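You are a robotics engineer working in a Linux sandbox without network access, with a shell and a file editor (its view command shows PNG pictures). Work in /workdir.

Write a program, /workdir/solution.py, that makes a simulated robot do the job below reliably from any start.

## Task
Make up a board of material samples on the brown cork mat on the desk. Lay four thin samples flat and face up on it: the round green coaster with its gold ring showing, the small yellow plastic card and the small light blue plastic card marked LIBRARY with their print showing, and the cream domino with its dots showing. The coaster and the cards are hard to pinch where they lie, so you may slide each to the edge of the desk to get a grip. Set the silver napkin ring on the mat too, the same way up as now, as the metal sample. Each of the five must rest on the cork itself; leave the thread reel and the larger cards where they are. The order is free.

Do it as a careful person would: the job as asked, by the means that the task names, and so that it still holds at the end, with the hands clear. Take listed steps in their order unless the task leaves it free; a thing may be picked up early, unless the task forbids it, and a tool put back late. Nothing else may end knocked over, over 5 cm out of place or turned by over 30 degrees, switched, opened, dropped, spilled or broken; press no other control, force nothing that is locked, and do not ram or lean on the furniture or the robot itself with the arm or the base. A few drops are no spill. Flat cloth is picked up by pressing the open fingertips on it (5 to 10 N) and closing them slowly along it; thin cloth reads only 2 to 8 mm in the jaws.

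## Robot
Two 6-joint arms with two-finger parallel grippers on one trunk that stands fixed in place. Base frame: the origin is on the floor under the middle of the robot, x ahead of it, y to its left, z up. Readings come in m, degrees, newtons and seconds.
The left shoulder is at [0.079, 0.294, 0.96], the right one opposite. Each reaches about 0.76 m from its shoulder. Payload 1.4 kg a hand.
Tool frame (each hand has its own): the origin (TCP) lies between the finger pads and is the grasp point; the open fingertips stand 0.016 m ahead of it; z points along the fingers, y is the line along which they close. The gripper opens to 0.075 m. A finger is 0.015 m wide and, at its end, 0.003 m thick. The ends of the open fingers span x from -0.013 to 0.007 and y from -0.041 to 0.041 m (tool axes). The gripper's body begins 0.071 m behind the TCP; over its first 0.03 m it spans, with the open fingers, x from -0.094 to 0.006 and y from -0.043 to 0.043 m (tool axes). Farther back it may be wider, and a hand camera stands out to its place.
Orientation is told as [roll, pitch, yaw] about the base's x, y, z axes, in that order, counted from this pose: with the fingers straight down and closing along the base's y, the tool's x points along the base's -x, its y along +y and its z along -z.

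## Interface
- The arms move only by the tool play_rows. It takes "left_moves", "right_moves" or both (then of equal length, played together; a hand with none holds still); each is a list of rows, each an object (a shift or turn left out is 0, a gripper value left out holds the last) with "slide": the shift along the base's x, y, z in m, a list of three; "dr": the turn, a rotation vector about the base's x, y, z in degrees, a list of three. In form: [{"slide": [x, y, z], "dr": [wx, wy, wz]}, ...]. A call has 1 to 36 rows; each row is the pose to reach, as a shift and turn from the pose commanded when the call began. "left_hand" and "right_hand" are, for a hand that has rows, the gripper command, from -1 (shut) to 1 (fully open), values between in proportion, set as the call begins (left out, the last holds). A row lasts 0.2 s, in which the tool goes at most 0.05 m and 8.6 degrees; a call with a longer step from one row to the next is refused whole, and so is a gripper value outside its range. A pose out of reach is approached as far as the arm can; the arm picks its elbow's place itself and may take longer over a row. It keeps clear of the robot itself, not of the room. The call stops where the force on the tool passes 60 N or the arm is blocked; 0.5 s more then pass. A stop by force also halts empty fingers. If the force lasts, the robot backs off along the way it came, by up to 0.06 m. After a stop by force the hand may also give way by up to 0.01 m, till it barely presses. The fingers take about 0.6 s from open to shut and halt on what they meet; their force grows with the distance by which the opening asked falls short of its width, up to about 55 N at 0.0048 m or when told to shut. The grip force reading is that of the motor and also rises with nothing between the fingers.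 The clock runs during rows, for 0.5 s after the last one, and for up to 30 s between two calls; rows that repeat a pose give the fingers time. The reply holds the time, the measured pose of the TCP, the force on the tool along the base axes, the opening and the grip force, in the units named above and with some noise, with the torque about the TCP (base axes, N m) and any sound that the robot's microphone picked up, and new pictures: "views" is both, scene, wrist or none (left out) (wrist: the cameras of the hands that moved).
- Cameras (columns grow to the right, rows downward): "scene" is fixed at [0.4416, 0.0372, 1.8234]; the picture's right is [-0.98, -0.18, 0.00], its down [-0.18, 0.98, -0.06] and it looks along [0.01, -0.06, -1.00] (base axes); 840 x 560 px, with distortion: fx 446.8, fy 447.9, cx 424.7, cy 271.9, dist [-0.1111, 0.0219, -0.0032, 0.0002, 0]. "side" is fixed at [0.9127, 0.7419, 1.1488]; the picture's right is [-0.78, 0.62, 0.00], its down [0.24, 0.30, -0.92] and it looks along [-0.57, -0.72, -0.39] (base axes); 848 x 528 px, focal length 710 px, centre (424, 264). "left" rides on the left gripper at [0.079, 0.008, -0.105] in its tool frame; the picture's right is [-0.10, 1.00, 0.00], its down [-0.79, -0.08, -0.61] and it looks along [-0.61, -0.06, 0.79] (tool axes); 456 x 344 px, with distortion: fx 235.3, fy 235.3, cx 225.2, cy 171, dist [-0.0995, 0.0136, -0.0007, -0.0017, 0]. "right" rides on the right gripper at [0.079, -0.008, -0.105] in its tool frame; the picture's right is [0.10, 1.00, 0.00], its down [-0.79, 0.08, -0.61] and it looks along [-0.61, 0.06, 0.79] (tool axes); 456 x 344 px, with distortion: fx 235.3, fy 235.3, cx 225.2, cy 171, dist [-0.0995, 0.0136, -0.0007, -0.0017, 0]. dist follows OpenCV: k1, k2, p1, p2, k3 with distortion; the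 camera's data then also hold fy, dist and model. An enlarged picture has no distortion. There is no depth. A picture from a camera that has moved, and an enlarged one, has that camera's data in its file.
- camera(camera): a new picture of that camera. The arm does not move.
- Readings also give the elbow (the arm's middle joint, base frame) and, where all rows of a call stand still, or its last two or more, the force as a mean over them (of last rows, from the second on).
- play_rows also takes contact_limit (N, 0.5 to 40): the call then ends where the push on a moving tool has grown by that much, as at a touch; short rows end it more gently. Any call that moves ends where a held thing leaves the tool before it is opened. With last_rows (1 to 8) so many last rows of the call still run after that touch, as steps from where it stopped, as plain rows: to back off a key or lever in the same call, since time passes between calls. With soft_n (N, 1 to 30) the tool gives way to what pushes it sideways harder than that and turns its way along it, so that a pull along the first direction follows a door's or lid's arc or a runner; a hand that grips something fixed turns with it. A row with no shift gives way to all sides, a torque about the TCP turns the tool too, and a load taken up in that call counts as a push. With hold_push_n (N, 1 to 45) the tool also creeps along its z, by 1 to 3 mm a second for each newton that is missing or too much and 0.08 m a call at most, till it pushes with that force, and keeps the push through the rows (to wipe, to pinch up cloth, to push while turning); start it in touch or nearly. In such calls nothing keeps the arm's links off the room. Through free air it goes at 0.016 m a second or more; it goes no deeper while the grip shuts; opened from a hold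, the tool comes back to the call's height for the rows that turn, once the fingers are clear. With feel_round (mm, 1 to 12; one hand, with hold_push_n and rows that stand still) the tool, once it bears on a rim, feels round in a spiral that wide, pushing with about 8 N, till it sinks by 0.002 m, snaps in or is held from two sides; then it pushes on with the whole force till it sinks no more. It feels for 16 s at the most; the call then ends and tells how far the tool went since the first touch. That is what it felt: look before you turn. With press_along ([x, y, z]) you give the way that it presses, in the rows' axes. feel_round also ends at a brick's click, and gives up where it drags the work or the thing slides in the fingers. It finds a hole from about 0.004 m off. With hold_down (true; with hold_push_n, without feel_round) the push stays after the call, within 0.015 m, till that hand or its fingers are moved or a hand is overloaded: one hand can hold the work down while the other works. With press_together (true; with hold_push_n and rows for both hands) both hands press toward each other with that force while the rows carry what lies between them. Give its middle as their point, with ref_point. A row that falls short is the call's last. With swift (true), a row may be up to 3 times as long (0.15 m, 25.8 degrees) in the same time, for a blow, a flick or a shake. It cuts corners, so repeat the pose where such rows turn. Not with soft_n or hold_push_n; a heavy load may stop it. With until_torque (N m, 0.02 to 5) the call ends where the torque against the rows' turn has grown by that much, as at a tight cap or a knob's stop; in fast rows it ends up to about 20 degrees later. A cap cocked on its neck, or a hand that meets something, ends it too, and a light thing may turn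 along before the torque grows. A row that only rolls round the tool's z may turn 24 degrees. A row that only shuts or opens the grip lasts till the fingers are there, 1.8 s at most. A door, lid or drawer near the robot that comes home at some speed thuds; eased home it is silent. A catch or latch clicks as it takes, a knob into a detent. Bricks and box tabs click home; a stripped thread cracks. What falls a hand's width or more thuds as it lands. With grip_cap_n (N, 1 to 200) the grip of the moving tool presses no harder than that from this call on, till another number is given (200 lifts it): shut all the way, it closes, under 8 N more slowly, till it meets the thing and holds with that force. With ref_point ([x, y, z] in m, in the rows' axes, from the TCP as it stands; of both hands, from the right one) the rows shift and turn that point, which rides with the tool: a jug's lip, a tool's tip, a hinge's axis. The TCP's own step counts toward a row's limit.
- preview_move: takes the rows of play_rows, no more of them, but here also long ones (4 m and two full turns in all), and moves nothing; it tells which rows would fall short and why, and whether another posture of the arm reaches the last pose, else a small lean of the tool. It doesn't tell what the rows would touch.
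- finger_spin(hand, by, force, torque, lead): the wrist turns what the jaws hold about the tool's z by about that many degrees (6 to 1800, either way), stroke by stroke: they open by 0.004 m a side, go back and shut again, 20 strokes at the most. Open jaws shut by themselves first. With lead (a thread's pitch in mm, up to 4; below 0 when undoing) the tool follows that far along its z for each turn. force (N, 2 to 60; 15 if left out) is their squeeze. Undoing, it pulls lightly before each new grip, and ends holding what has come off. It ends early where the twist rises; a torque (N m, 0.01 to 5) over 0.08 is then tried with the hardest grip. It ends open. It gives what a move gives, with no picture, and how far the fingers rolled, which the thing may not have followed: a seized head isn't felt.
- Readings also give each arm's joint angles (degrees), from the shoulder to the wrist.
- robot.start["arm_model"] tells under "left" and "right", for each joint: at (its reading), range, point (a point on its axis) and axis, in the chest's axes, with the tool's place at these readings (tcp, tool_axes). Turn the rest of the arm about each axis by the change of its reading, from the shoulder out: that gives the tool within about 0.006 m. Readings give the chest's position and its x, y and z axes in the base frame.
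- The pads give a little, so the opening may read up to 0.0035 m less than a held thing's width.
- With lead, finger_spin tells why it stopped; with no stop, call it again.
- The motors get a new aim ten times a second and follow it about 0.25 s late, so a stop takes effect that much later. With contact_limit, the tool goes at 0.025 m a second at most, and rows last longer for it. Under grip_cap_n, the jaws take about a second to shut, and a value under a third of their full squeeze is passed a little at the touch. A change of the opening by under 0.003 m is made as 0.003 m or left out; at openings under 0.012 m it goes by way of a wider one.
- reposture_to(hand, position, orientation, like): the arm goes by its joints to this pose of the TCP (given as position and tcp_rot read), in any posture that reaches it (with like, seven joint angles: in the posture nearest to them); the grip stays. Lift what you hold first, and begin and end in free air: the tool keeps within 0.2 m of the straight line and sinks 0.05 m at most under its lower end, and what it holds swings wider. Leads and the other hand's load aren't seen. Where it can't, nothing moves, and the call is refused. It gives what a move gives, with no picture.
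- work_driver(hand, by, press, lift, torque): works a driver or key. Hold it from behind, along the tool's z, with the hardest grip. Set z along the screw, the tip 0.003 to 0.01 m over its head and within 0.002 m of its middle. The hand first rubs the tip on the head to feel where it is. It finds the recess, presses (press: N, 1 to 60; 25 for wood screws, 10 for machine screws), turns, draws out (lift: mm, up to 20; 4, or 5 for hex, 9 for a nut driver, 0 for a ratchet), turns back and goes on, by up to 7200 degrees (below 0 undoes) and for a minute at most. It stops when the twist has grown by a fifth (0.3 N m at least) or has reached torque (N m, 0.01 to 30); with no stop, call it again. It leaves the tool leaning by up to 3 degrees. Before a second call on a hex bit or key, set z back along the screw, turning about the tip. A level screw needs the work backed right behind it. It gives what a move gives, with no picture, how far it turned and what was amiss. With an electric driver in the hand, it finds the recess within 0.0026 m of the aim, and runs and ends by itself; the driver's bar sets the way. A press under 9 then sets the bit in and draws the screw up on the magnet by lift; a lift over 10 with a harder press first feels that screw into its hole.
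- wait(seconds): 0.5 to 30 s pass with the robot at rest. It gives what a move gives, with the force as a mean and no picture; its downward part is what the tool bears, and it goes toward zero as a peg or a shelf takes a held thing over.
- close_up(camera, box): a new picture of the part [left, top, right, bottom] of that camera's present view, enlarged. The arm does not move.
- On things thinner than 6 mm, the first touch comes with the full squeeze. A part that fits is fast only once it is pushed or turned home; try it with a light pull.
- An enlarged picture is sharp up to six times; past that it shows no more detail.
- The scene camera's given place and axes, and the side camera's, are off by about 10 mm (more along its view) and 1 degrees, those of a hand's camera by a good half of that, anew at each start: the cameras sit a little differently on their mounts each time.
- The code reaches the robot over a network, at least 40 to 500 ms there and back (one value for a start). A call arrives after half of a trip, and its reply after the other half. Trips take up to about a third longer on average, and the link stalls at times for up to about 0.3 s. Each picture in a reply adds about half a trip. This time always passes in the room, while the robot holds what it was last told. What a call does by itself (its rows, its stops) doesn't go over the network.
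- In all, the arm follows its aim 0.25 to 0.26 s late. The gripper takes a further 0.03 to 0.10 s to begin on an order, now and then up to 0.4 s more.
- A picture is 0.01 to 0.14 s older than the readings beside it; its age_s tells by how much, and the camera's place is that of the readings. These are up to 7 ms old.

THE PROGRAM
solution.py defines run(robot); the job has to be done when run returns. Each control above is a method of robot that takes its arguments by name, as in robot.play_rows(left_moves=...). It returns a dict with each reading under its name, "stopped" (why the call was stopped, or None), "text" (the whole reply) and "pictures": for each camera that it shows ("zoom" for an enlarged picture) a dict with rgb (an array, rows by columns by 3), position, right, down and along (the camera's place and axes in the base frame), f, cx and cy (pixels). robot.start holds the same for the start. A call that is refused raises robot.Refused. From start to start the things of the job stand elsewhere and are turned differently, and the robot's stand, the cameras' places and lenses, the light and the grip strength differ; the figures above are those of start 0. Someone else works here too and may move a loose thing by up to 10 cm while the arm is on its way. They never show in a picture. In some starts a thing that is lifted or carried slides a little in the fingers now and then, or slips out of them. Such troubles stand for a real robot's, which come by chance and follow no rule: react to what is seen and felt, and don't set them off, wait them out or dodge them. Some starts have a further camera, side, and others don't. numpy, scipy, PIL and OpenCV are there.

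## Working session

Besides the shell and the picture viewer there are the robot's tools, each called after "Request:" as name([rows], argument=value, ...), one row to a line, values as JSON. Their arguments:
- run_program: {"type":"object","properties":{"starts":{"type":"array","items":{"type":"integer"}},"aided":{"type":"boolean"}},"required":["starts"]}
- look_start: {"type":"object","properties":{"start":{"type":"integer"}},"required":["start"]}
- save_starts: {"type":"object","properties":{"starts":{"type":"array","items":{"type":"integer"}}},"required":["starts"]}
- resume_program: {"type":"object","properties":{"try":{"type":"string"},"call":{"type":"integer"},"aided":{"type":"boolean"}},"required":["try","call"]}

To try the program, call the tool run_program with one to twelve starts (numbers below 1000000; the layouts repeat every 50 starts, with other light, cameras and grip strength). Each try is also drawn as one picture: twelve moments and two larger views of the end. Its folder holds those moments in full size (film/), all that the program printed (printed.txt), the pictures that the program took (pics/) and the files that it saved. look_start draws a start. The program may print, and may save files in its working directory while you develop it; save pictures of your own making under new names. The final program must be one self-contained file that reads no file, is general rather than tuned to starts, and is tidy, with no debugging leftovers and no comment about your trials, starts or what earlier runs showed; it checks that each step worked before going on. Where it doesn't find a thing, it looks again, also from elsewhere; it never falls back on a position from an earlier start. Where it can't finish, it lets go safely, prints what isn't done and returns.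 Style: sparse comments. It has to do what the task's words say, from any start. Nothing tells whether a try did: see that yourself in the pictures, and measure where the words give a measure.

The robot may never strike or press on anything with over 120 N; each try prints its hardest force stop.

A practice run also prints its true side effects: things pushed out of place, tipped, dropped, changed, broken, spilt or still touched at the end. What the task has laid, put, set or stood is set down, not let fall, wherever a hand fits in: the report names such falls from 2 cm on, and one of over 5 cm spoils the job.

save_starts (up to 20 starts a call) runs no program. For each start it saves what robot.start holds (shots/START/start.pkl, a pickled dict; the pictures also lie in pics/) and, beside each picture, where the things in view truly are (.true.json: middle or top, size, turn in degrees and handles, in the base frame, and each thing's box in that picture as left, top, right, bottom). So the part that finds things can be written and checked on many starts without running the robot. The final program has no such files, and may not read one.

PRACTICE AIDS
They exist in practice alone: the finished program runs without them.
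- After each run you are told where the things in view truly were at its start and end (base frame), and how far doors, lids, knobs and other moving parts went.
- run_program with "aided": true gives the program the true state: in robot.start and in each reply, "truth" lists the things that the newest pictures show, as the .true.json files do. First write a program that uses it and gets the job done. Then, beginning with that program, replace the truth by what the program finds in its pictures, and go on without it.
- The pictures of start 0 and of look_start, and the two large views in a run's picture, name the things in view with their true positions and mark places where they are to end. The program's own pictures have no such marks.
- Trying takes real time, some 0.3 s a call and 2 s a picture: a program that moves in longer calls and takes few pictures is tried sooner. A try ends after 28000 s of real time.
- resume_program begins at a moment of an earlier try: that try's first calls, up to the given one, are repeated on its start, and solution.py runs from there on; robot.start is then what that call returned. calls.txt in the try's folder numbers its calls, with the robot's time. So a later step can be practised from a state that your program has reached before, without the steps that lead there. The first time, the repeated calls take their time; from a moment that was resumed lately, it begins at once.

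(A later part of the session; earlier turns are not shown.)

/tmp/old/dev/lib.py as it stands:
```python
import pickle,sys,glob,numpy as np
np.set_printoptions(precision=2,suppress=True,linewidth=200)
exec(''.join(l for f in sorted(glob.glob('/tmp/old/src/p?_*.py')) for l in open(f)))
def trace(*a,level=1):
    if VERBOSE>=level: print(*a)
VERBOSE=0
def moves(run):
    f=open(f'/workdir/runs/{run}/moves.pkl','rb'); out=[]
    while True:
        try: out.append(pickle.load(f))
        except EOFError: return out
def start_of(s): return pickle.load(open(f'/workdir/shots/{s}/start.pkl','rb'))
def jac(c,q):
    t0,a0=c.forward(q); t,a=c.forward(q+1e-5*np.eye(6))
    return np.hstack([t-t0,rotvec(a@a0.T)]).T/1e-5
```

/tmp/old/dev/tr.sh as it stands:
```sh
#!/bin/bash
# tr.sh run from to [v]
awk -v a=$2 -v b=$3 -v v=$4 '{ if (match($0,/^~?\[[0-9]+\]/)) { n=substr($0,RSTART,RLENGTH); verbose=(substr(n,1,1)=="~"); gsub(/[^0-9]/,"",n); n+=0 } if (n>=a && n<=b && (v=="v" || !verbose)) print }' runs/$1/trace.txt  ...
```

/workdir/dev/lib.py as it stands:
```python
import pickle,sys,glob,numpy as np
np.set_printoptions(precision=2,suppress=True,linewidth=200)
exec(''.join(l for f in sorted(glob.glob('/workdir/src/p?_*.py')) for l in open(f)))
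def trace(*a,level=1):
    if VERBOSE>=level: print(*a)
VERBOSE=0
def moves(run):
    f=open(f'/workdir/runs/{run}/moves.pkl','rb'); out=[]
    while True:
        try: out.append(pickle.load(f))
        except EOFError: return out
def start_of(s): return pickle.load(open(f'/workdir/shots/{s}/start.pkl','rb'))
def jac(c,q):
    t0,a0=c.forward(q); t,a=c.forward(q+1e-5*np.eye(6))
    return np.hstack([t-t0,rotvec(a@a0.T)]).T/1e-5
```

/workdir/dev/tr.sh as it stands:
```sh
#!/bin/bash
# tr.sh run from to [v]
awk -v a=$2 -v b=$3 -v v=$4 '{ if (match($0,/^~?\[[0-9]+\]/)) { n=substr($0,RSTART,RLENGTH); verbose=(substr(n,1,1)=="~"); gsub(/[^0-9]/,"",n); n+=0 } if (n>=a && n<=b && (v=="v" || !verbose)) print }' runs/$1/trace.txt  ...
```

```bash
cd /workdir && ls runs/021_start84/pics/000* runs/021_start79/pics/000*; python3 dev/rel.py 017 019 020 2>&1 | cut -c1-120; dev/tr.sh 021_start84 148 156 v | cut -c1-200
```

```text
runs/021_start79/pics/000_left.json
runs/021_start79/pics/000_left.png
runs/021_start79/pics/000_right.json
runs/021_start79/pics/000_right.png
runs/021_start79/pics/000_scene.json
runs/021_start79/pics/000_scene.png
runs/021_start79/pics/000_side.json
runs/021_start79/pics/000_side.png
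runs/021_start84/pics/000_left.json
runs/021_start84/pics/000_left.png
runs/021_start84/pics/000_right.json
runs/021_start84/pics/000_right.png
runs/021_start84/pics/000_scene.json
runs/021_start84/pics/000_scene.png
runs/021_start84/pics/000_side.json
runs/021_start84/pics/000_side.png
25 c-8+4(-5 h20 r1) y+2-0(+2 h20 r5) b+0+1(-1 h21 r-2) d+0-6 r+1-1
26 c-4-2(-5 h20 r1) b-4+6(+1 h21 r-3) y+3-3(+1 h21 r2) d+1+1 r-2-0
27 c-2+1(-3 h19 r-2) y-4+3(+1 h21 r-2) b-6-7(-2 h21 r8) d+1-6 r-2+7
28 c+7+3(+7 h20 r3) y+4+3(+2 h23 r-7) b-3+4(-1 h21 r3) d+1-3 r-5+2
30 c+3+2(-4 h23 r2) y+2+11(+1 h21 r-5) b-3-2(-3 h21 r-2) d+2+1 r-2-1
31 c-7-1(-3 h19 r-1) y-5-1(-2 h19 r-3) b-3+3(-2 h19 r-2) d-2+6 r-3+2
32 c+0+0(+3 h20 r4) y+1+1(-0 h21 r-3) b-1+0(-1 h22 r-2) d+6-5 r-3-3
35 c+2-2(+1 h20 r2) y-4-0(+1 h22 r2) b-6-0(-2 h21 r-2) d+0-0 r-6-2
36 c-5-2(-3 h21 r5) y-3+2(+0 h24 r2) b-6-2(-2 h22 r2) d+6+1 r-5+0
37 c+1-2(-3 h20 r3) y-8-1(-3 h23 r1) b-8+2(-3 h22 r5) d+6+2 r-2+1
38 c+2+3(+3 h21 r2) y-1+1(+3 h21 r7) b-0+1(+0 h21 r5) d+10-6 r-9-8
39 c+1-2(-4 h20 r3) y-6-0(-2 h22 r-3) b+2-0(+1 h22 r-4) d-1+0 r-1-6
54 c+6-1(-1 h20 r-3) y+4-6(+1 h12 r5) b+1+4(-1 h22 r-6) d-2-5 r-3+0
55 c-2+1(-4 h20 r-2) y+0+2(+2 h21 r-5) b+1+1(+2 h22 r-3) d+2+4 r+3-1
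56 c+8-5(+1 h20 r-2) y-3-3(-2 h21 r2) b-1+4(-3 h21 r-10) d-1-0 r-0-2
57 c+17+3(+11 h20 r-2) y+1+9(+1 h22 r-10) b+5+1(+5 h20 r-5) d-1-1 r-1+0
58 c+5+0(+4 h20 r2) y+2+1(+0 h20 r1) b+3-0(+0 h20 r1) d+5-2 r+2-1
59 c-1-0(+0 h20 r-2) y-4-0(-4 h22 r-2) b-10-6(-3 h22 r5) d+2+2 r-0+2
60 c+8-3(+4 h20 r1) y+7+3(+3 h21 r1) b-1+5(-1 h21 r-8) d+1-3 r+0+1
61 c-4-4(-7 h19 r-2) y+2+2(-1 h21 r-6) b-3-6(-3 h22 r4) d+0+0 r-1+0
61 y+2+4(-2 h20 r-5) c-6-1(-7 h20 r3) b-4-0(-3 h23 r-2) d-0-2 r-1+1
62 c-12+2(-6 h20 r5) y-7+1(-4 h19 r0) b+5+0(-2 h22 r2) d+0+0 r-3+5
63 c+7+0(+7 h19 r1) y+2+1(+2 h21 r3) b-4+1(+0 h11 r357) d+1+2 r+28+128
64 c-1-2(-2 h20 r-5) y+8+1(+0 h22 r4) b-10+3(-5 h19 r2) d-4+1 r-2+1
65 c+11+1(+8 h20 r-1) y+5-6(+6 h21 r9) b+9-8(+9 h20 r10) d+3+1 r-1-2
66 c+3+1(+7 h20 r1) y+0+1(+0 h20 r-4) b+1-11(+1 h21 r9) d+2+5 r-4+1
67 c+7+3(+10 h20 r4) y+4-1(+5 h20 r8) b+2+1(+2 h22 r-2) d-0-1 r-1+1
68 c-4+0(-3 h19 r-4) y+7+2(-0 h22 r-5) b-5+1(-1 h21 r-1) d-5-3 r-0+1
69 c-1+0(-3 h20 r-1) y+1+0(-2 h19 r-1) b-5-5(-5 h21 r6) d+4+0 r-1+0
70 c+4+3(+9 h19 r-3) y+7-1(+5 h21 r4) b-0-9(-1 h21 r8) d-5-1 r+2-0
71 c-3+0(-3 h20 r-1) y-1+3(-0 h21 r-10) b+4-5(+6 h19 r7) d+1+3 r+1+5
72 c-4-0(-4 h20 r-1) y-4+0(-0 h20 r-5) b-2-1(-4 h21 r6) d+4+2 r-5-4
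73 c-2+3(-2 h20 r2) y-1-0(+0 h21 r8) b-2-1(+1 h13 r-356) d-1-2 r+1-1
74 c-5-2(-5 h21 r-3) y+0+2(+3 h21 r5) b+1+6(-1 h19 r4) d+1+0 r-4+1
77 c+9+2(+9 h20 r2) b+2+3(+1 h21 r-1) y-2+1(+1 h16 r6) d+0+2 r-2+4
82 c+2-1(-4 h19 r1) y-4+1(-1 h21 r-4) b-3+1(-3 h20 r-3) d+0-4 r-3+3
[148] sight right [('mat', 58, 0.95), ('coaster', 17, 1.0), ('blue card', 33, 0.48)] [0.81 0.03 1.52] [-0.3438 0.4811 0.0078]
[148] follow yellow card 39 1.0 [-1.04 -0.65 -0.14 -0.39]
[148] SET yellow card [0.43 0.17 4.69] 54.0 [ 50.11 -39.22 98.74 -29.11 16.44 -99.11]
~[149] play right 320.9 [0.4231 0.1495 0.7864] w 0.0 54.7 F [-1.9, -1.5, 2.6]
~[149] miss [-1.21 -0.08 -0.55]
[149] reached [0.4215 0.1509 0.7865] miss [-1.21 -0.08 -0.55]
~[150] play right 322.6 [0.4221 0.1514 0.7792] w 0.0 55.1 F [-2.4, -2.3, 2.3]
~[151] play right 325.1 [0.4213 0.1523 0.7798] w 0.0129 0.1 F [0.3, 1.2, 0.7]
~[152] play right 327.5 [0.4183 0.144 0.7592] w 0.0301 0.0 F [-1.7, -2.5, 1.9]
[152] lowered [-0.074 -0.4104 -0.459 ]
~[153] play right 329.8 [0.4114 0.1203 0.7612] w 0.0301 0.1 F [2.7, 3.3, -2.3]
~[154] play right 331.4 [0.4029 0.1058 0.8118] w 0.0301 0.1 F [2.2, 4.2, -2.3]
~[154] travel right [-49.39 -91.09 99.27 71.85 0.76 -4.32] arch 0.0 0
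~[155] play right 339.3 [ 0.2401 -0.4917 0.9225] w 0.0745 0.0 F [2.9, -1.2, 1.2]
~[156] play right 341.0 [ 0.2212 -0.4932 0.9265] w 0.0745 0.1 F [1.6, -1.8, -0.3]
```

```bash
cd /workdir && ls && ls dev src && cat dev/build.sh && wc -l src/*.py
```

```text
__pycache__
dev
pics
runs
shots
solution.py
src
start0
view
dev:
base.py
base2.py
build.sh
cal0.pkl
cal0.py
cal1.py
cal2.py
cal3.pkl
cal3.py
cal4.py
cal5.py
ed.py
geo.py
kin.py
lag.py
lib.py
marg.py
mock.py
mont.py
peeks.py
rel.py
resight.py
s.sh
sights.pkl
sights.py
slides.py
stress.py
stsum.py
sum.py
t_dom.py
t_lev.py
t_plan.py
t_ring.py
t_top.py
t_vis.py
tail.py
tr.sh
vis0.py
x_body.py
x_d.py
x_drop.py
x_f.py
x_nudge.py
x_s.py
x_slip.py

src:
p1_vision.py
p2_arm.py
p3_desk.py
p4_plan.py
p5_job.py
#!/bin/bash
# build.sh dev|peek|final
cd /workdir
if [ "$1" = final ]; then cat src/p?_*.py | grep -v '#D$' > solution.py
else (cat src/p?_*.py dev/tail.py; [ "$1" = peek ] && echo "PEEK = True" || echo "PEEK = False"; echo "$2") > solution.py; fi
python3 -m py_compile solution.py && wc -l solution.py
  480 src/p1_vision.py
  333 src/p2_arm.py
  215 src/p3_desk.py
  433 src/p4_plan.py
  379 src/p5_job.py
 1840 total
```

```bash
cd /workdir && cat src/p1_vision.py
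```

```text
"""Lays the coaster, both small cards, the domino and the napkin ring on the cork mat.

Everything is planned in a map frame: the scene camera's view of the desk, levelled and scaled
on things of known size. Each arm is registered to that map through its hand camera.
"""
import itertools
from collections import Counter
from contextlib import suppress
from dataclasses import dataclass
from functools import lru_cache, partial

import cv2
import numpy as np
from scipy.linalg import block_diag
from scipy.optimize import least_squares
from scipy.spatial.transform import Rotation

DEG = np.pi / 180
UP = np.array([0.0, 0.0, 1.0])
DESK = 0.735  # the desk top in the map frame; its height for each arm is found by sight
SIZE = {
    "mat": (0.2595, 0.1895, 0.007),
    "coaster": (0.0958, 0.0958, 0.006),
    "yellow card": (0.085, 0.054, 0.001),
    "blue card": (0.085, 0.054, 0.001),
    "domino": (0.048, 0.024, 0.008),
    "ring": (0.045, 0.045, 0.028),
    "reel": (0.030, 0.030, 0.045),
}
ROUND = ("coaster", "ring", "reel")
FLAT = ("coaster", "yellow card", "blue card")
OUTLINED = ("mat",) + FLAT
SAMPLES = FLAT + ("domino", "ring")
PIPS = np.array([[-0.012, 0], [0.006, 0.006], [0.006, -0.006], [0.018, 0.006], [0.018, -0.006]])
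MAP_X, MAP_Y, MAP_RES = (0.26, 0.90), (-0.72, 0.72), 0.001


class Setback(Exception):
    """A step didn't work; the desk has to be looked at afresh."""


class Slipped(Setback):
    """The robot felt a thing leave its fingers."""


# ---------------------------------------------------------------- geometry

def rot(vector):
    return cv2.Rodrigues(np.asarray(vector, float))[0]


def rotvec(matrix):
    return Rotation.from_matrix(matrix).as_rotvec()


def heading(angle):
    return np.stack([np.cos(angle), np.sin(angle)], -1)


def turned(xy, angle):
    c, s = np.cos(angle), np.sin(angle)
    return np.stack([c * xy[..., 0] - s * xy[..., 1], s * xy[..., 0] + c * xy[..., 1]], -1)


def norm(v):
    return np.linalg.norm(v, axis=-1)


def distance(kind, pose, xy):
    """Signed distance from points to the footprint of a thing at pose (x, y, yaw)."""
    if kind in ROUND:
        return norm(xy - pose[..., :2]) - SIZE[kind][0] / 2
    d = np.abs(turned(xy - pose[..., :2], -pose[..., 2])) - np.array(SIZE[kind][:2]) / 2
    return norm(np.maximum(d, 0)) + np.minimum(d.max(-1), 0)


def rim(kind, pose=np.zeros(3), count=24):
    points = heading(np.arange(count) * 2 * np.pi / count)
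    if kind not in ROUND:
        points = points / np.abs(points).max(1, keepdims=True)
    return pose[..., :2] + turned(points * np.array(SIZE[kind][:2]) / 2, pose[..., 2])


def gaps(kind, poses, other, pose):
    """The gap between a thing at each of many poses and another thing; below zero where they overlap."""
    if kind in ROUND:
        return distance(other, pose, poses[..., :2]) - SIZE[kind][0] / 2
    if other in ROUND:
        return distance(kind, poses, pose[:2]) - SIZE[other][0] / 2
    c, s = abs(np.cos(poses[..., 2:] - pose[2])), abs(np.sin(poses[..., 2:] - pose[2]))
    a, b = np.array(SIZE[kind][:2]) / 2, np.array(SIZE[other][:2]) / 2
    apart = poses[..., :2] - pose[:2]
    return np.maximum((abs(turned(apart, -poses[..., 2])) - a - c * b - s * b[::-1]).max(-1),
                      (abs(turned(apart, -pose[2])) - b - c * a - s * a[::-1]).max(-1))


def extent(kind, poses, angle):
    """How far a thing reaches from its middle in the direction of angle."""
    if kind in ROUND:
        return SIZE[kind][0] / 2 + 0 * (poses[..., 2] - angle)
    return abs(heading(angle - poses[..., 2])) @ SIZE[kind][:2] / 2


def border(kind, poses, mat):
    """How much cork shows round a thing at its narrowest; below zero where it sticks out."""
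    reach = np.stack([extent(kind, poses, mat[2] + turn) for turn in (0, np.pi / 2)], -1)
    return (np.array(SIZE["mat"][:2]) / 2 - abs(turned(poses[..., :2] - mat[:2], -mat[2])) - reach).min(-1)


def moved_by(kind, pose, other):
    return abs(distance(kind, pose, rim(kind, other))).max()


# ---------------------------------------------------------------- pictures

def sample(image, uv):
    uv = np.asarray(uv, np.float32)
    return cv2.remap(image, uv[..., 0], uv[..., 1], cv2.INTER_LINEAR)


def blur(image, sigma):
    return cv2.GaussianBlur(image.astype(np.float32), (0, 0), sigma)


def morph(mask, operation, size):
    kernel = cv2.getStructuringElement(cv2.MORPH_ELLIPSE, (size, size))
    return cv2.morphologyEx(mask.astype(np.uint8), operation, kernel)


def tones(colour):
    """Log lightness, red over green and green over blue of colours relative to the desk's."""
    log = np.log(colour + 0.02)
    return log.mean(-1), log[..., 0] - log[..., 1], log[..., 1] - log[..., 2]


def has_colour(kind, light, red, yellow):
    if kind == "mat":
        return (red > 0.13) & (yellow > 0.2) & (light > -1.3) & (abs(red - 0.79 * yellow) < 0.51 * yellow)
    if kind == "coaster":
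        return (red < -0.07) & (yellow > -0.02) & (light < -0.45) & (yellow - red > 0.14)
    if kind == "yellow card":
        return (abs(yellow - 0.28) < 0.17) & (abs(red - 0.035) < 0.075) & (light > -0.55) & (red < 0.45 * yellow)
    return (red + yellow < -0.045) & (red < -0.02) & (light > -0.45)


class View:
    """A picture with its camera, in colours relative to the desk's white."""

    def __init__(self, rgb, origin, axes, matrix, dist=np.zeros(5), white=None):
        self.rgb, self.origin, self.axes, self.matrix, self.dist = rgb, origin, axes, matrix, dist
        self.white = self.desk_white() if white is None else white
        self.colour = (blur(rgb, 0.7) / self.white).astype(np.float32)
        self.grey, self.tones = self.colour.mean(2), tones(self.colour)

    @classmethod
    def of(cls, picture, pose=None, white=None):
        if pose is None:
            axes = np.column_stack([picture["right"], picture["down"], picture["along"]])
            pose = np.array(picture["position"]), rot(rotvec(axes))
        matrix = np.array([[picture["f"], 0, picture["cx"] - 0.5],
                           [0, picture.get("fy", picture["f"]), picture["cy"] - 0.5], [0, 0, 1]])
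        return cls(picture["rgb"], *pose, matrix, np.array(picture.get("dist", np.zeros(5)), float), white)

    def desk_white(self):
        height, width = self.rgb.shape[:2]
        uv = np.mgrid[2:width:5, 2:height:5].reshape(2, -1).T
        xy = self.ground(uv)
        on_desk = (abs(xy[:, 0] - 0.62) < 0.15) & (abs(xy[:, 1]) < 0.6)
        if on_desk.sum() > 50:
            uv = uv[on_desk]
        colours = self.rgb[uv[:, 1], uv[:, 0]].astype(float)
        level = colours.min(1)
        return np.maximum(np.median(colours[level >= 0.85 * np.percentile(level, 95)], 0), 1)

    def rays(self, uv):
        uv = np.asarray(uv, float).reshape(-1, 1, 2)
        xy = cv2.undistortPointsIter(uv, self.matrix, self.dist, None, None, (3, 20, 1e-9))[:, 0]
        return np.column_stack([xy, np.ones(len(xy))])

    def ground(self, uv, z=DESK):
        d = self.rays(uv) @ self.axes.T
        return self.origin[:2] + d[:, :2] * (z - self.origin[2]) / np.minimum(d[:, 2:], -1e-3)

    def pixel(self, xy, z=DESK):
        d = (xy - self.origin[:2]) @ self.axes[:2] + np.multiply.outer(z - self.origin[2], self.axes[2])
        depth = np.maximum(d[..., 2], 1e-3)
        x, y = d[..., 0] / depth, d[..., 1] / depth
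        k1, k2, p1, p2, k3 = self.dist
        r = x * x + y * y
        gain = 1 + r * (k1 + r * (k2 + r * k3))
        bent = np.stack([x * gain + 2 * p1 * x * y + p2 * (r + 2 * x * x),
                         y * gain + 2 * p2 * x * y + p1 * (r + 2 * y * y)], -1)
        return bent * np.diag(self.matrix)[:2] + self.matrix[:2, 2]

    def shows(self, uv, border=2):
        return ((uv > border) & (uv < np.array(self.rgb.shape[1::-1]) - 1 - border)).all(-1)

    def blobs(self, kind, depth=None):
        """Contours of a thing's colour; of those that run on over the floor, only the stretches on the desk."""
        mask = morph(has_colour(kind, *self.tones), cv2.MORPH_OPEN, 3)
        if kind == "coaster":
            dark = (self.tones[0] < -0.45) & (self.tones[1] < 0.08)
            mask |= morph(morph(mask, cv2.MORPH_OPEN, 9), cv2.MORPH_DILATE, 19) & dark
        mask = morph(mask, cv2.MORPH_CLOSE, 7)
        contours = cv2.findContours(mask, cv2.RETR_EXTERNAL, cv2.CHAIN_APPROX_NONE)[0]
        blobs = []
        for contour in (c[:, 0] for c in contours if cv2.contourArea(c) > 250):
            xy = self.ground(contour).astype(np.float32)
            if depth and cv2.minEnclosingCircle(xy)[1] > 0.54 * np.hypot(*SIZE[kind][:2]):
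                contour, xy = (np.roll(a, -depth(xy).argmin(), 0) for a in (contour, xy))
                blobs += np.split(contour, np.flatnonzero(depth(xy) < 0.002))
            else:
                blobs.append(contour)
        return [blob for blob in blobs if len(blob) > 40]


class Outline:
    """Sub-pixel edge points of a coloured blob, as rays of the camera that saw it."""

    def __init__(self, view, kind, contour):
        count = len(contour)
        at = np.linspace(0, count, min(160 if kind == "mat" else 80, count // 3), endpoint=False).astype(int)
        along = (contour[(at + 5) % count] - contour[at - 5]).astype(float)
        along /= norm(along)[:, None] + 1e-9
        out = turned(along, np.pi / 2)
        uv = contour[at, None] + out[:, None] * np.arange(-5, 5.1, 0.5)[:, None]
        profile = sample(view.colour, uv)
        inner, outer = profile[:, :3].mean(1), profile[:, -3:].mean(1)
        if kind == "coaster":
            green = has_colour(kind, *tones(profile))
            inner[:] = np.median(profile[green], 0) if green.any() else 0
        step = outer - inner
        axis = step - (0.5 if kind == "coaster" else 0.95) * step.mean(1, keepdims=True)
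        share = ((profile - inner[:, None]) * axis[:, None]).sum(2) / ((step * axis).sum(1)[:, None] + 1e-9)
        shift = 5.25 - 0.5 * np.clip(2 * share - 0.5, 0, 1).sum(1)
        lit = profile[:, -6:].max(2).min(1) > 0.48
        good = (has_colour(kind, *tones(inner)) & ~has_colour(kind, *tones(outer))
                & lit & (abs(shift) < 3.5) & view.shows(uv).all(1) & (norm(along) > 0.5))
        self.kind, self.count = kind, int(good.sum())
        if self.count:
            points = (contour[at] + out * shift[:, None])[good]
            self.rays, here = view.rays(points), view.ground(points)
            a, b = view.ground(points + out[good]) - here, view.ground(points + along[good]) - here
            size = abs(a[:, 0] * b[:, 1] - a[:, 1] * b[:, 0]) / (norm(b) + 1e-9) + 1e-6
            self.pixel_angle = size / (view.origin[2] - DESK)

    def misfit(self, pose, z, origin, axes):
        """Distances in pixels between the edge points and the silhouette of the thing lying at z."""
        d = self.rays @ axes.T
        slope = d[:, :2] / np.minimum(d[:, 2:], -1e-3)
        bevel = 0.001 if self.kind == "mat" else 0
        low, high = (distance(self.kind, pose, origin[:2] + slope * (level - origin[2]))
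                     for level in (z + bevel, z + SIZE[self.kind][2] - bevel))
        return np.minimum(low, high) / self.pixel_angle / (origin[2] - DESK)


def robust_fit(residuals, guess, spread=np.inf):
    """Least squares that discount outliers, held near the guess by its spread."""
    def loss(power, z):
        base = 1 + z
        rho = np.array([(base ** power - 1) / power, base ** (power - 1), (power - 1) * base ** (power - 2)])
        rho[:, -len(guess):] = np.broadcast_arrays(z[-len(guess):], 1, 0)
        return rho

    x = guess
    for power, scale in ((0.5, 1.0), (0.01, 0.7)):
        fit = least_squares(lambda v: np.r_[residuals(v), (v - guess) / spread], x,
                            loss=partial(loss, power), f_scale=scale, x_scale=0.01, max_nfev=50)
        x = fit.x
    fit.fun, fit.jac = fit.fun[:-len(guess)], fit.jac[:-len(guess)]
    return fit


# ---------------------------------------------------------------- finding things

def outline_near(view, kind, pose, reach, depth):
    """The outline round the largest patch of a thing's colour within reach of its footprint, and those as near."""
    def away(patch):
        return max(np.percentile(distance(kind, pose, view.ground(patch[::4])), 60), 0)

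    patches = [patch for patch in view.blobs(kind, depth) if away(patch) < reach]
    if not patches:
        return None
    reach = away(max(patches, key=cv2.contourArea)) + 0.3 * reach
    patches = [patch for patch in patches if away(patch) < reach]
    mask = cv2.fillConvexPoly(np.zeros(view.grey.shape, np.uint8), cv2.convexHull(np.vstack(patches)), 1)
    outline = Outline(view, kind, cv2.findContours(mask, cv2.RETR_EXTERNAL, cv2.CHAIN_APPROX_NONE)[0][0][:, 0])
    return outline if outline.count >= 15 else None


def follow_outlined(view, kind, guess, z, depth=None):
    """The pose of a thing that lies near a guess, or None."""
    outline = outline_near(view, kind, guess, 0.025, depth)
    if outline is None:
        return None
    fit = robust_fit(lambda v: outline.misfit(guess + v[:3], z + v[3], view.origin, view.axes) / 1.5,
                     np.zeros(4), [0.02, 0.02, 0.5, 0.004])
    trace("follow", kind, outline.count, (abs(fit.fun) < 1.2).mean(), fit.x * [1000, 1000, 1 / DEG, 1000])  #D
    return guess + fit.x[:3] if (abs(fit.fun) < 1.2).mean() > 0.65 and abs(fit.x[3]) < 0.02 else None


def find_outlined(top, kind, height_at, depth, leeway):
    """The blob whose edge best fits the thing's known shape, as (pose, outline); its height may be off by leeway."""
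    length, width, _ = SIZE[kind]
    tolerance = (1 + 8 * length) * (1 + 10 * leeway)
    girth = np.pi * length if kind in ROUND else 2 * (length + width)
    best, found = 0.41, None
    for contour in top.blobs(kind, depth):
        hull = cv2.convexHull(contour)[:, 0]
        if not 0.35 < cv2.contourArea(hull) * MAP_RES ** 2 / (length * width) < 1.6:
            continue
        outline = Outline(top, kind, contour)
        if outline.count < 15:
            continue
        z = height_at(top.ground(hull.mean(0))[0])
        centre, _, angle = cv2.minAreaRect(top.ground(hull, z).astype(np.float32))
        for yaw in (angle, angle + 90)[:1 if kind in ROUND else 2]:
            fit = robust_fit(lambda v: outline.misfit(v[:3], v[3], top.origin, top.axes) / tolerance,
                             np.r_[centre, yaw * DEG, z], [np.inf] * 3 + [leeway])
            pose = np.r_[top.ground(top.pixel(fit.x[:2], fit.x[3]), z)[0], fit.x[2]]
            spacing = cv2.arcLength(contour, False) * MAP_RES / min(160 if kind == "mat" else 80, len(contour) // 3)
            score = ((abs(fit.fun) < 1.2).sum() - (fit.fun > 2).sum()) * spacing / girth
            face = pose[:2] + np.multiply.outer([0.3, 0.5, 0.7, 0.85], rim(kind, pose) - pose[:2])
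            filled = has_colour(kind, *tones(sample(top.colour, top.pixel(face, z)))).mean()
            score *= min(filled / (0.4 if kind == "mat" else 0.75), 1)
            trace("outlined?", kind, fit.x, score, filled, level=2)  #D
            if score > best and -0.005 < depth(pose) < 0.38 and abs(fit.x[3] - z) < 0.15:
                best, found = score, (pose, outline)
    return found


def find_domino(top, height_at):
    spots = blur(top.grey, 3.5) - blur(top.grey, 1.0)
    peaks = (spots == cv2.dilate(spots, np.ones((7, 7)))) & (spots > 0.08)
    uv = np.argwhere(peaks)[:, ::-1].astype(float)[:30000]
    if len(uv) < len(PIPS):
        return None
    around = sample(top.colour.min(2), uv[:, None] + 4.7 * heading(np.arange(12) * 30 * DEG))
    middle = sample(top.grey, uv[:, None])[:, 0]
    uv = uv[(np.sort(around, 1)[:, 1] > middle + 0.2) & (np.median(around, 1) > 0.65)]
    if len(uv) < len(PIPS):
        return None
    xy = top.ground(uv, DESK + SIZE["domino"][2])
    span = PIPS[3] - PIPS[0]
    best, found = 0.0025, None
    for i, j in np.argwhere(abs(norm(xy[:, None] - xy) - norm(span)) < 0.003):
        yaw = np.arctan2(*(xy[j] - xy[i])[::-1]) - np.arctan2(span[1], span[0])
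        chosen = norm((xy[i] + turned(PIPS - PIPS[0], yaw))[:, None] - xy).argmin(1)
        seen = top.ground(uv[chosen], height_at(xy[chosen].mean(0)) + SIZE["domino"][2])
        a, b = PIPS - PIPS.mean(0), seen - seen.mean(0)
        yaw = np.arctan2((a[:, 0] * b[:, 1] - a[:, 1] * b[:, 0]).sum(), (a * b).sum())
        error = norm(turned(a, yaw) - b).max()
        if error < best:
            best, found = error, np.r_[seen.mean(0) - turned(PIPS.mean(0), yaw), yaw]
    return found


def radial_slope(top, image, centres, radius, z):
    """How the image changes outward across a level circle round each centre."""
    spokes = heading(np.arange(40) * 9 * DEG)
    inner, outer = (sample(image, top.pixel(centres[:, None] + (radius + d) * spokes, z)) for d in (-0.0012, 0.0012))
    return outer - inner


def dips(image, inner, outer, depth, count):
    """Pixels of the deepest blobs that are darker than what surrounds them."""
    contrast = blur(image, outer) - blur(image, inner)
    found = np.argwhere((contrast == cv2.dilate(contrast, np.ones((21, 21)))) & (contrast > depth))
    return found[np.argsort(-contrast[tuple(found.T)])[:count], ::-1]


def grid(centre, reach, step):
    ticks = np.arange(-reach, reach + step / 2, step)
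    return centre + np.stack(np.meshgrid(ticks, ticks), -1).reshape(-1, 2)


def follow_domino(view, guess, z):
    """The domino's pose if all its pips show near where a guess has them, or None."""
    shifts = grid(np.zeros(2), 0.015, 0.0005) @ view.axes[:, :2].T
    probes = turned(PIPS[:, None] + np.vstack([[0, 0], 0.0045 * heading(np.arange(8) * 45 * DEG)]), guess[2])
    uv = view.pixel(guess[:2] + probes.reshape(-1, 2) + shifts[:, None, :2], z + SIZE["domino"][2] + shifts[:, 2:])
    grey = sample(view.grey, uv).reshape(len(shifts), len(PIPS), -1) + 0.02
    score = (1 - grey[..., 0] / np.minimum(grey[..., 1:5], grey[..., 5:]).mean(-1)).min(1)
    trace("domino score", score.max())  #D
    return guess + shifts[score.argmax()] * [1, 1, 0] if score.max() > 0.06 else None


def fit_ring(view, guess, z):
    """How sharply a rim shows near a guess, how pale it is round a dark hollow, and its pose."""
    radius, height = SIZE["ring"][0] / 2, SIZE["ring"][2]
    centres = grid(guess, 0.01, 0.001)
    edges = [np.sqrt(np.minimum(abs(radial_slope(view, view.grey, centres, r, z + height)), 0.15) / 0.15).mean(1)
             for r in (radius - 0.004, radius)]
    score = np.sqrt(edges[0] * edges[1])
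    centre = centres[score.argmax()]
    spokes = heading(np.arange(24) * 15 * DEG)[None]
    wall = sample(view.colour, view.pixel(centre + (radius - 0.002) * spokes, z + height))[0]
    hollow = sample(view.grey, view.pixel(centre + 0.005 * spokes, z + height / 2)).mean()
    tint = np.median(np.ptp(wall, axis=1) / (wall.mean(1) + 0.02))
    trace("ring?", centre, score.max(), tint, hollow, wall.mean(), level=2)  #D
    return score.max(), min(wall.mean() - hollow, hollow, 0.2) - 0.2 * tint, np.r_[centre, 0.0]


def find_ring(top, height_at, on_desk):
    best, found = 0.8, None
    for uv in dips(top.grey, 8, 22, 0.04, 80):
        z = height_at(top.ground(uv)[0])
        guess = top.ground(uv, z + SIZE["ring"][2] / 2)[0]
        if on_desk(guess):
            sharp, pale, pose = fit_ring(top, guess, z)
            if sharp + pale > best:
                best, found = sharp + pale, pose
    return found


def find_reel(top, on_desk):
    """A plain white disc that stands out from its own shadow."""
    grey = top.colour.min(2)
    radius, z = SIZE["reel"][0] / 2, DESK + SIZE["reel"][2]
    best, found = 0.55, None
    for uv in dips(grey, 10, 30, 0.015, 120):
        centre = top.ground(uv, z - 0.03)[0]
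        if not on_desk(centre):
            continue
        centres = grid(centre, 0.027, 0.0015)
        slope = np.clip(-radial_slope(top, grey, centres, radius, z) / 0.08, -1, 1)
        score = (np.sign(slope) * np.sqrt(abs(slope))).mean(1)
        centre = centres[score.argmax()]
        face = sample(grey, top.pixel(grid(centre, 0.008, 0.002), z)[None])
        trace("reel?", centre, score.max(), face.min(), level=2)  #D
        if score.max() > best and face.min() > 0.75:
            best, found = score.max(), np.r_[centre, 0.0]
    return found


def find_edge(top):
    """The desk's front edge as (normal pointing onto the desk, offset): the innermost long step to white."""
    pale = blur(1.6 * top.colour[..., 2] - 0.6 * top.colour[..., 0], 0.8)
    ys, xs = np.arange(-0.55, 0.55, 0.004), np.arange(0.32, 0.58, 0.001)

    def steps(x, slope, width):
        xy = np.stack(np.broadcast_arrays(x[:, None] + slope * ys, ys), -1)
        inner, outer = (sample(pale, top.pixel(xy + [d, 0])) for d in (width, -width))
        return inner - outer, inner

    slopes = np.arange(-0.27, 0.27, 0.004)
    scores = []
    for slope in slopes:
        (near, _), (far, inner) = steps(xs, slope, 0.003), steps(xs, slope, 0.007)
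        scores.append((np.clip(np.minimum(near, far) / 0.08, 0, 1) * (inner > 0.8)).mean(1))
    i, j = np.unravel_index(np.argmax(scores), (len(slopes), len(xs)))
    trace("edge score", scores[i][j], level=2)  #D
    if scores[i][j] < 0.25:
        return None
    near = xs[j] + np.arange(-0.006, 0.006, 0.00025)
    step = steps(near, slopes[i], 0.001)[0]
    wide, inner = steps(xs[j:j + 1], slopes[i], 0.007)
    good = (wide[0] > 0.03) & (inner[0] > 0.8)
    x = (near[step.argmax(0)] + slopes[i] * ys)[good]
    offset, slope = robust_fit(lambda v: (v[0] + v[1] * ys[good] - x) / 0.001, [xs[j], slopes[i]]).x
    scale = np.hypot(1, slope)
    return np.array([1, -slope]) / scale, offset / scale


def from_above(views):
    """One camera's pictures merged into one that looks straight down, later ones on top."""
    origin = views[0].origin
    xs, ys = np.arange(MAP_X[1], MAP_X[0], -MAP_RES), np.arange(MAP_Y[1], MAP_Y[0], -MAP_RES)
    xy = np.stack(np.meshgrid(xs, ys, indexing="ij"), -1)
    rgb = np.zeros(xy.shape[:2] + (3,), np.uint8)
    for view in views:
        uv = view.pixel(xy)
        shown = view.shows(uv, 1)
        rgb[shown] = sample(view.rgb, uv)[shown]
    focal = (origin[2] - DESK) / MAP_RES
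    matrix = np.array([[focal, 0, (ys[0] - origin[1]) / MAP_RES], [0, focal, (xs[0] - origin[0]) / MAP_RES], [0, 0, 1]])
    axes = np.array([[0.0, -1, 0], [-1, 0, 0], [0, 0, -1]])
    return View(rgb, origin, axes, matrix, white=views[0].white)
```

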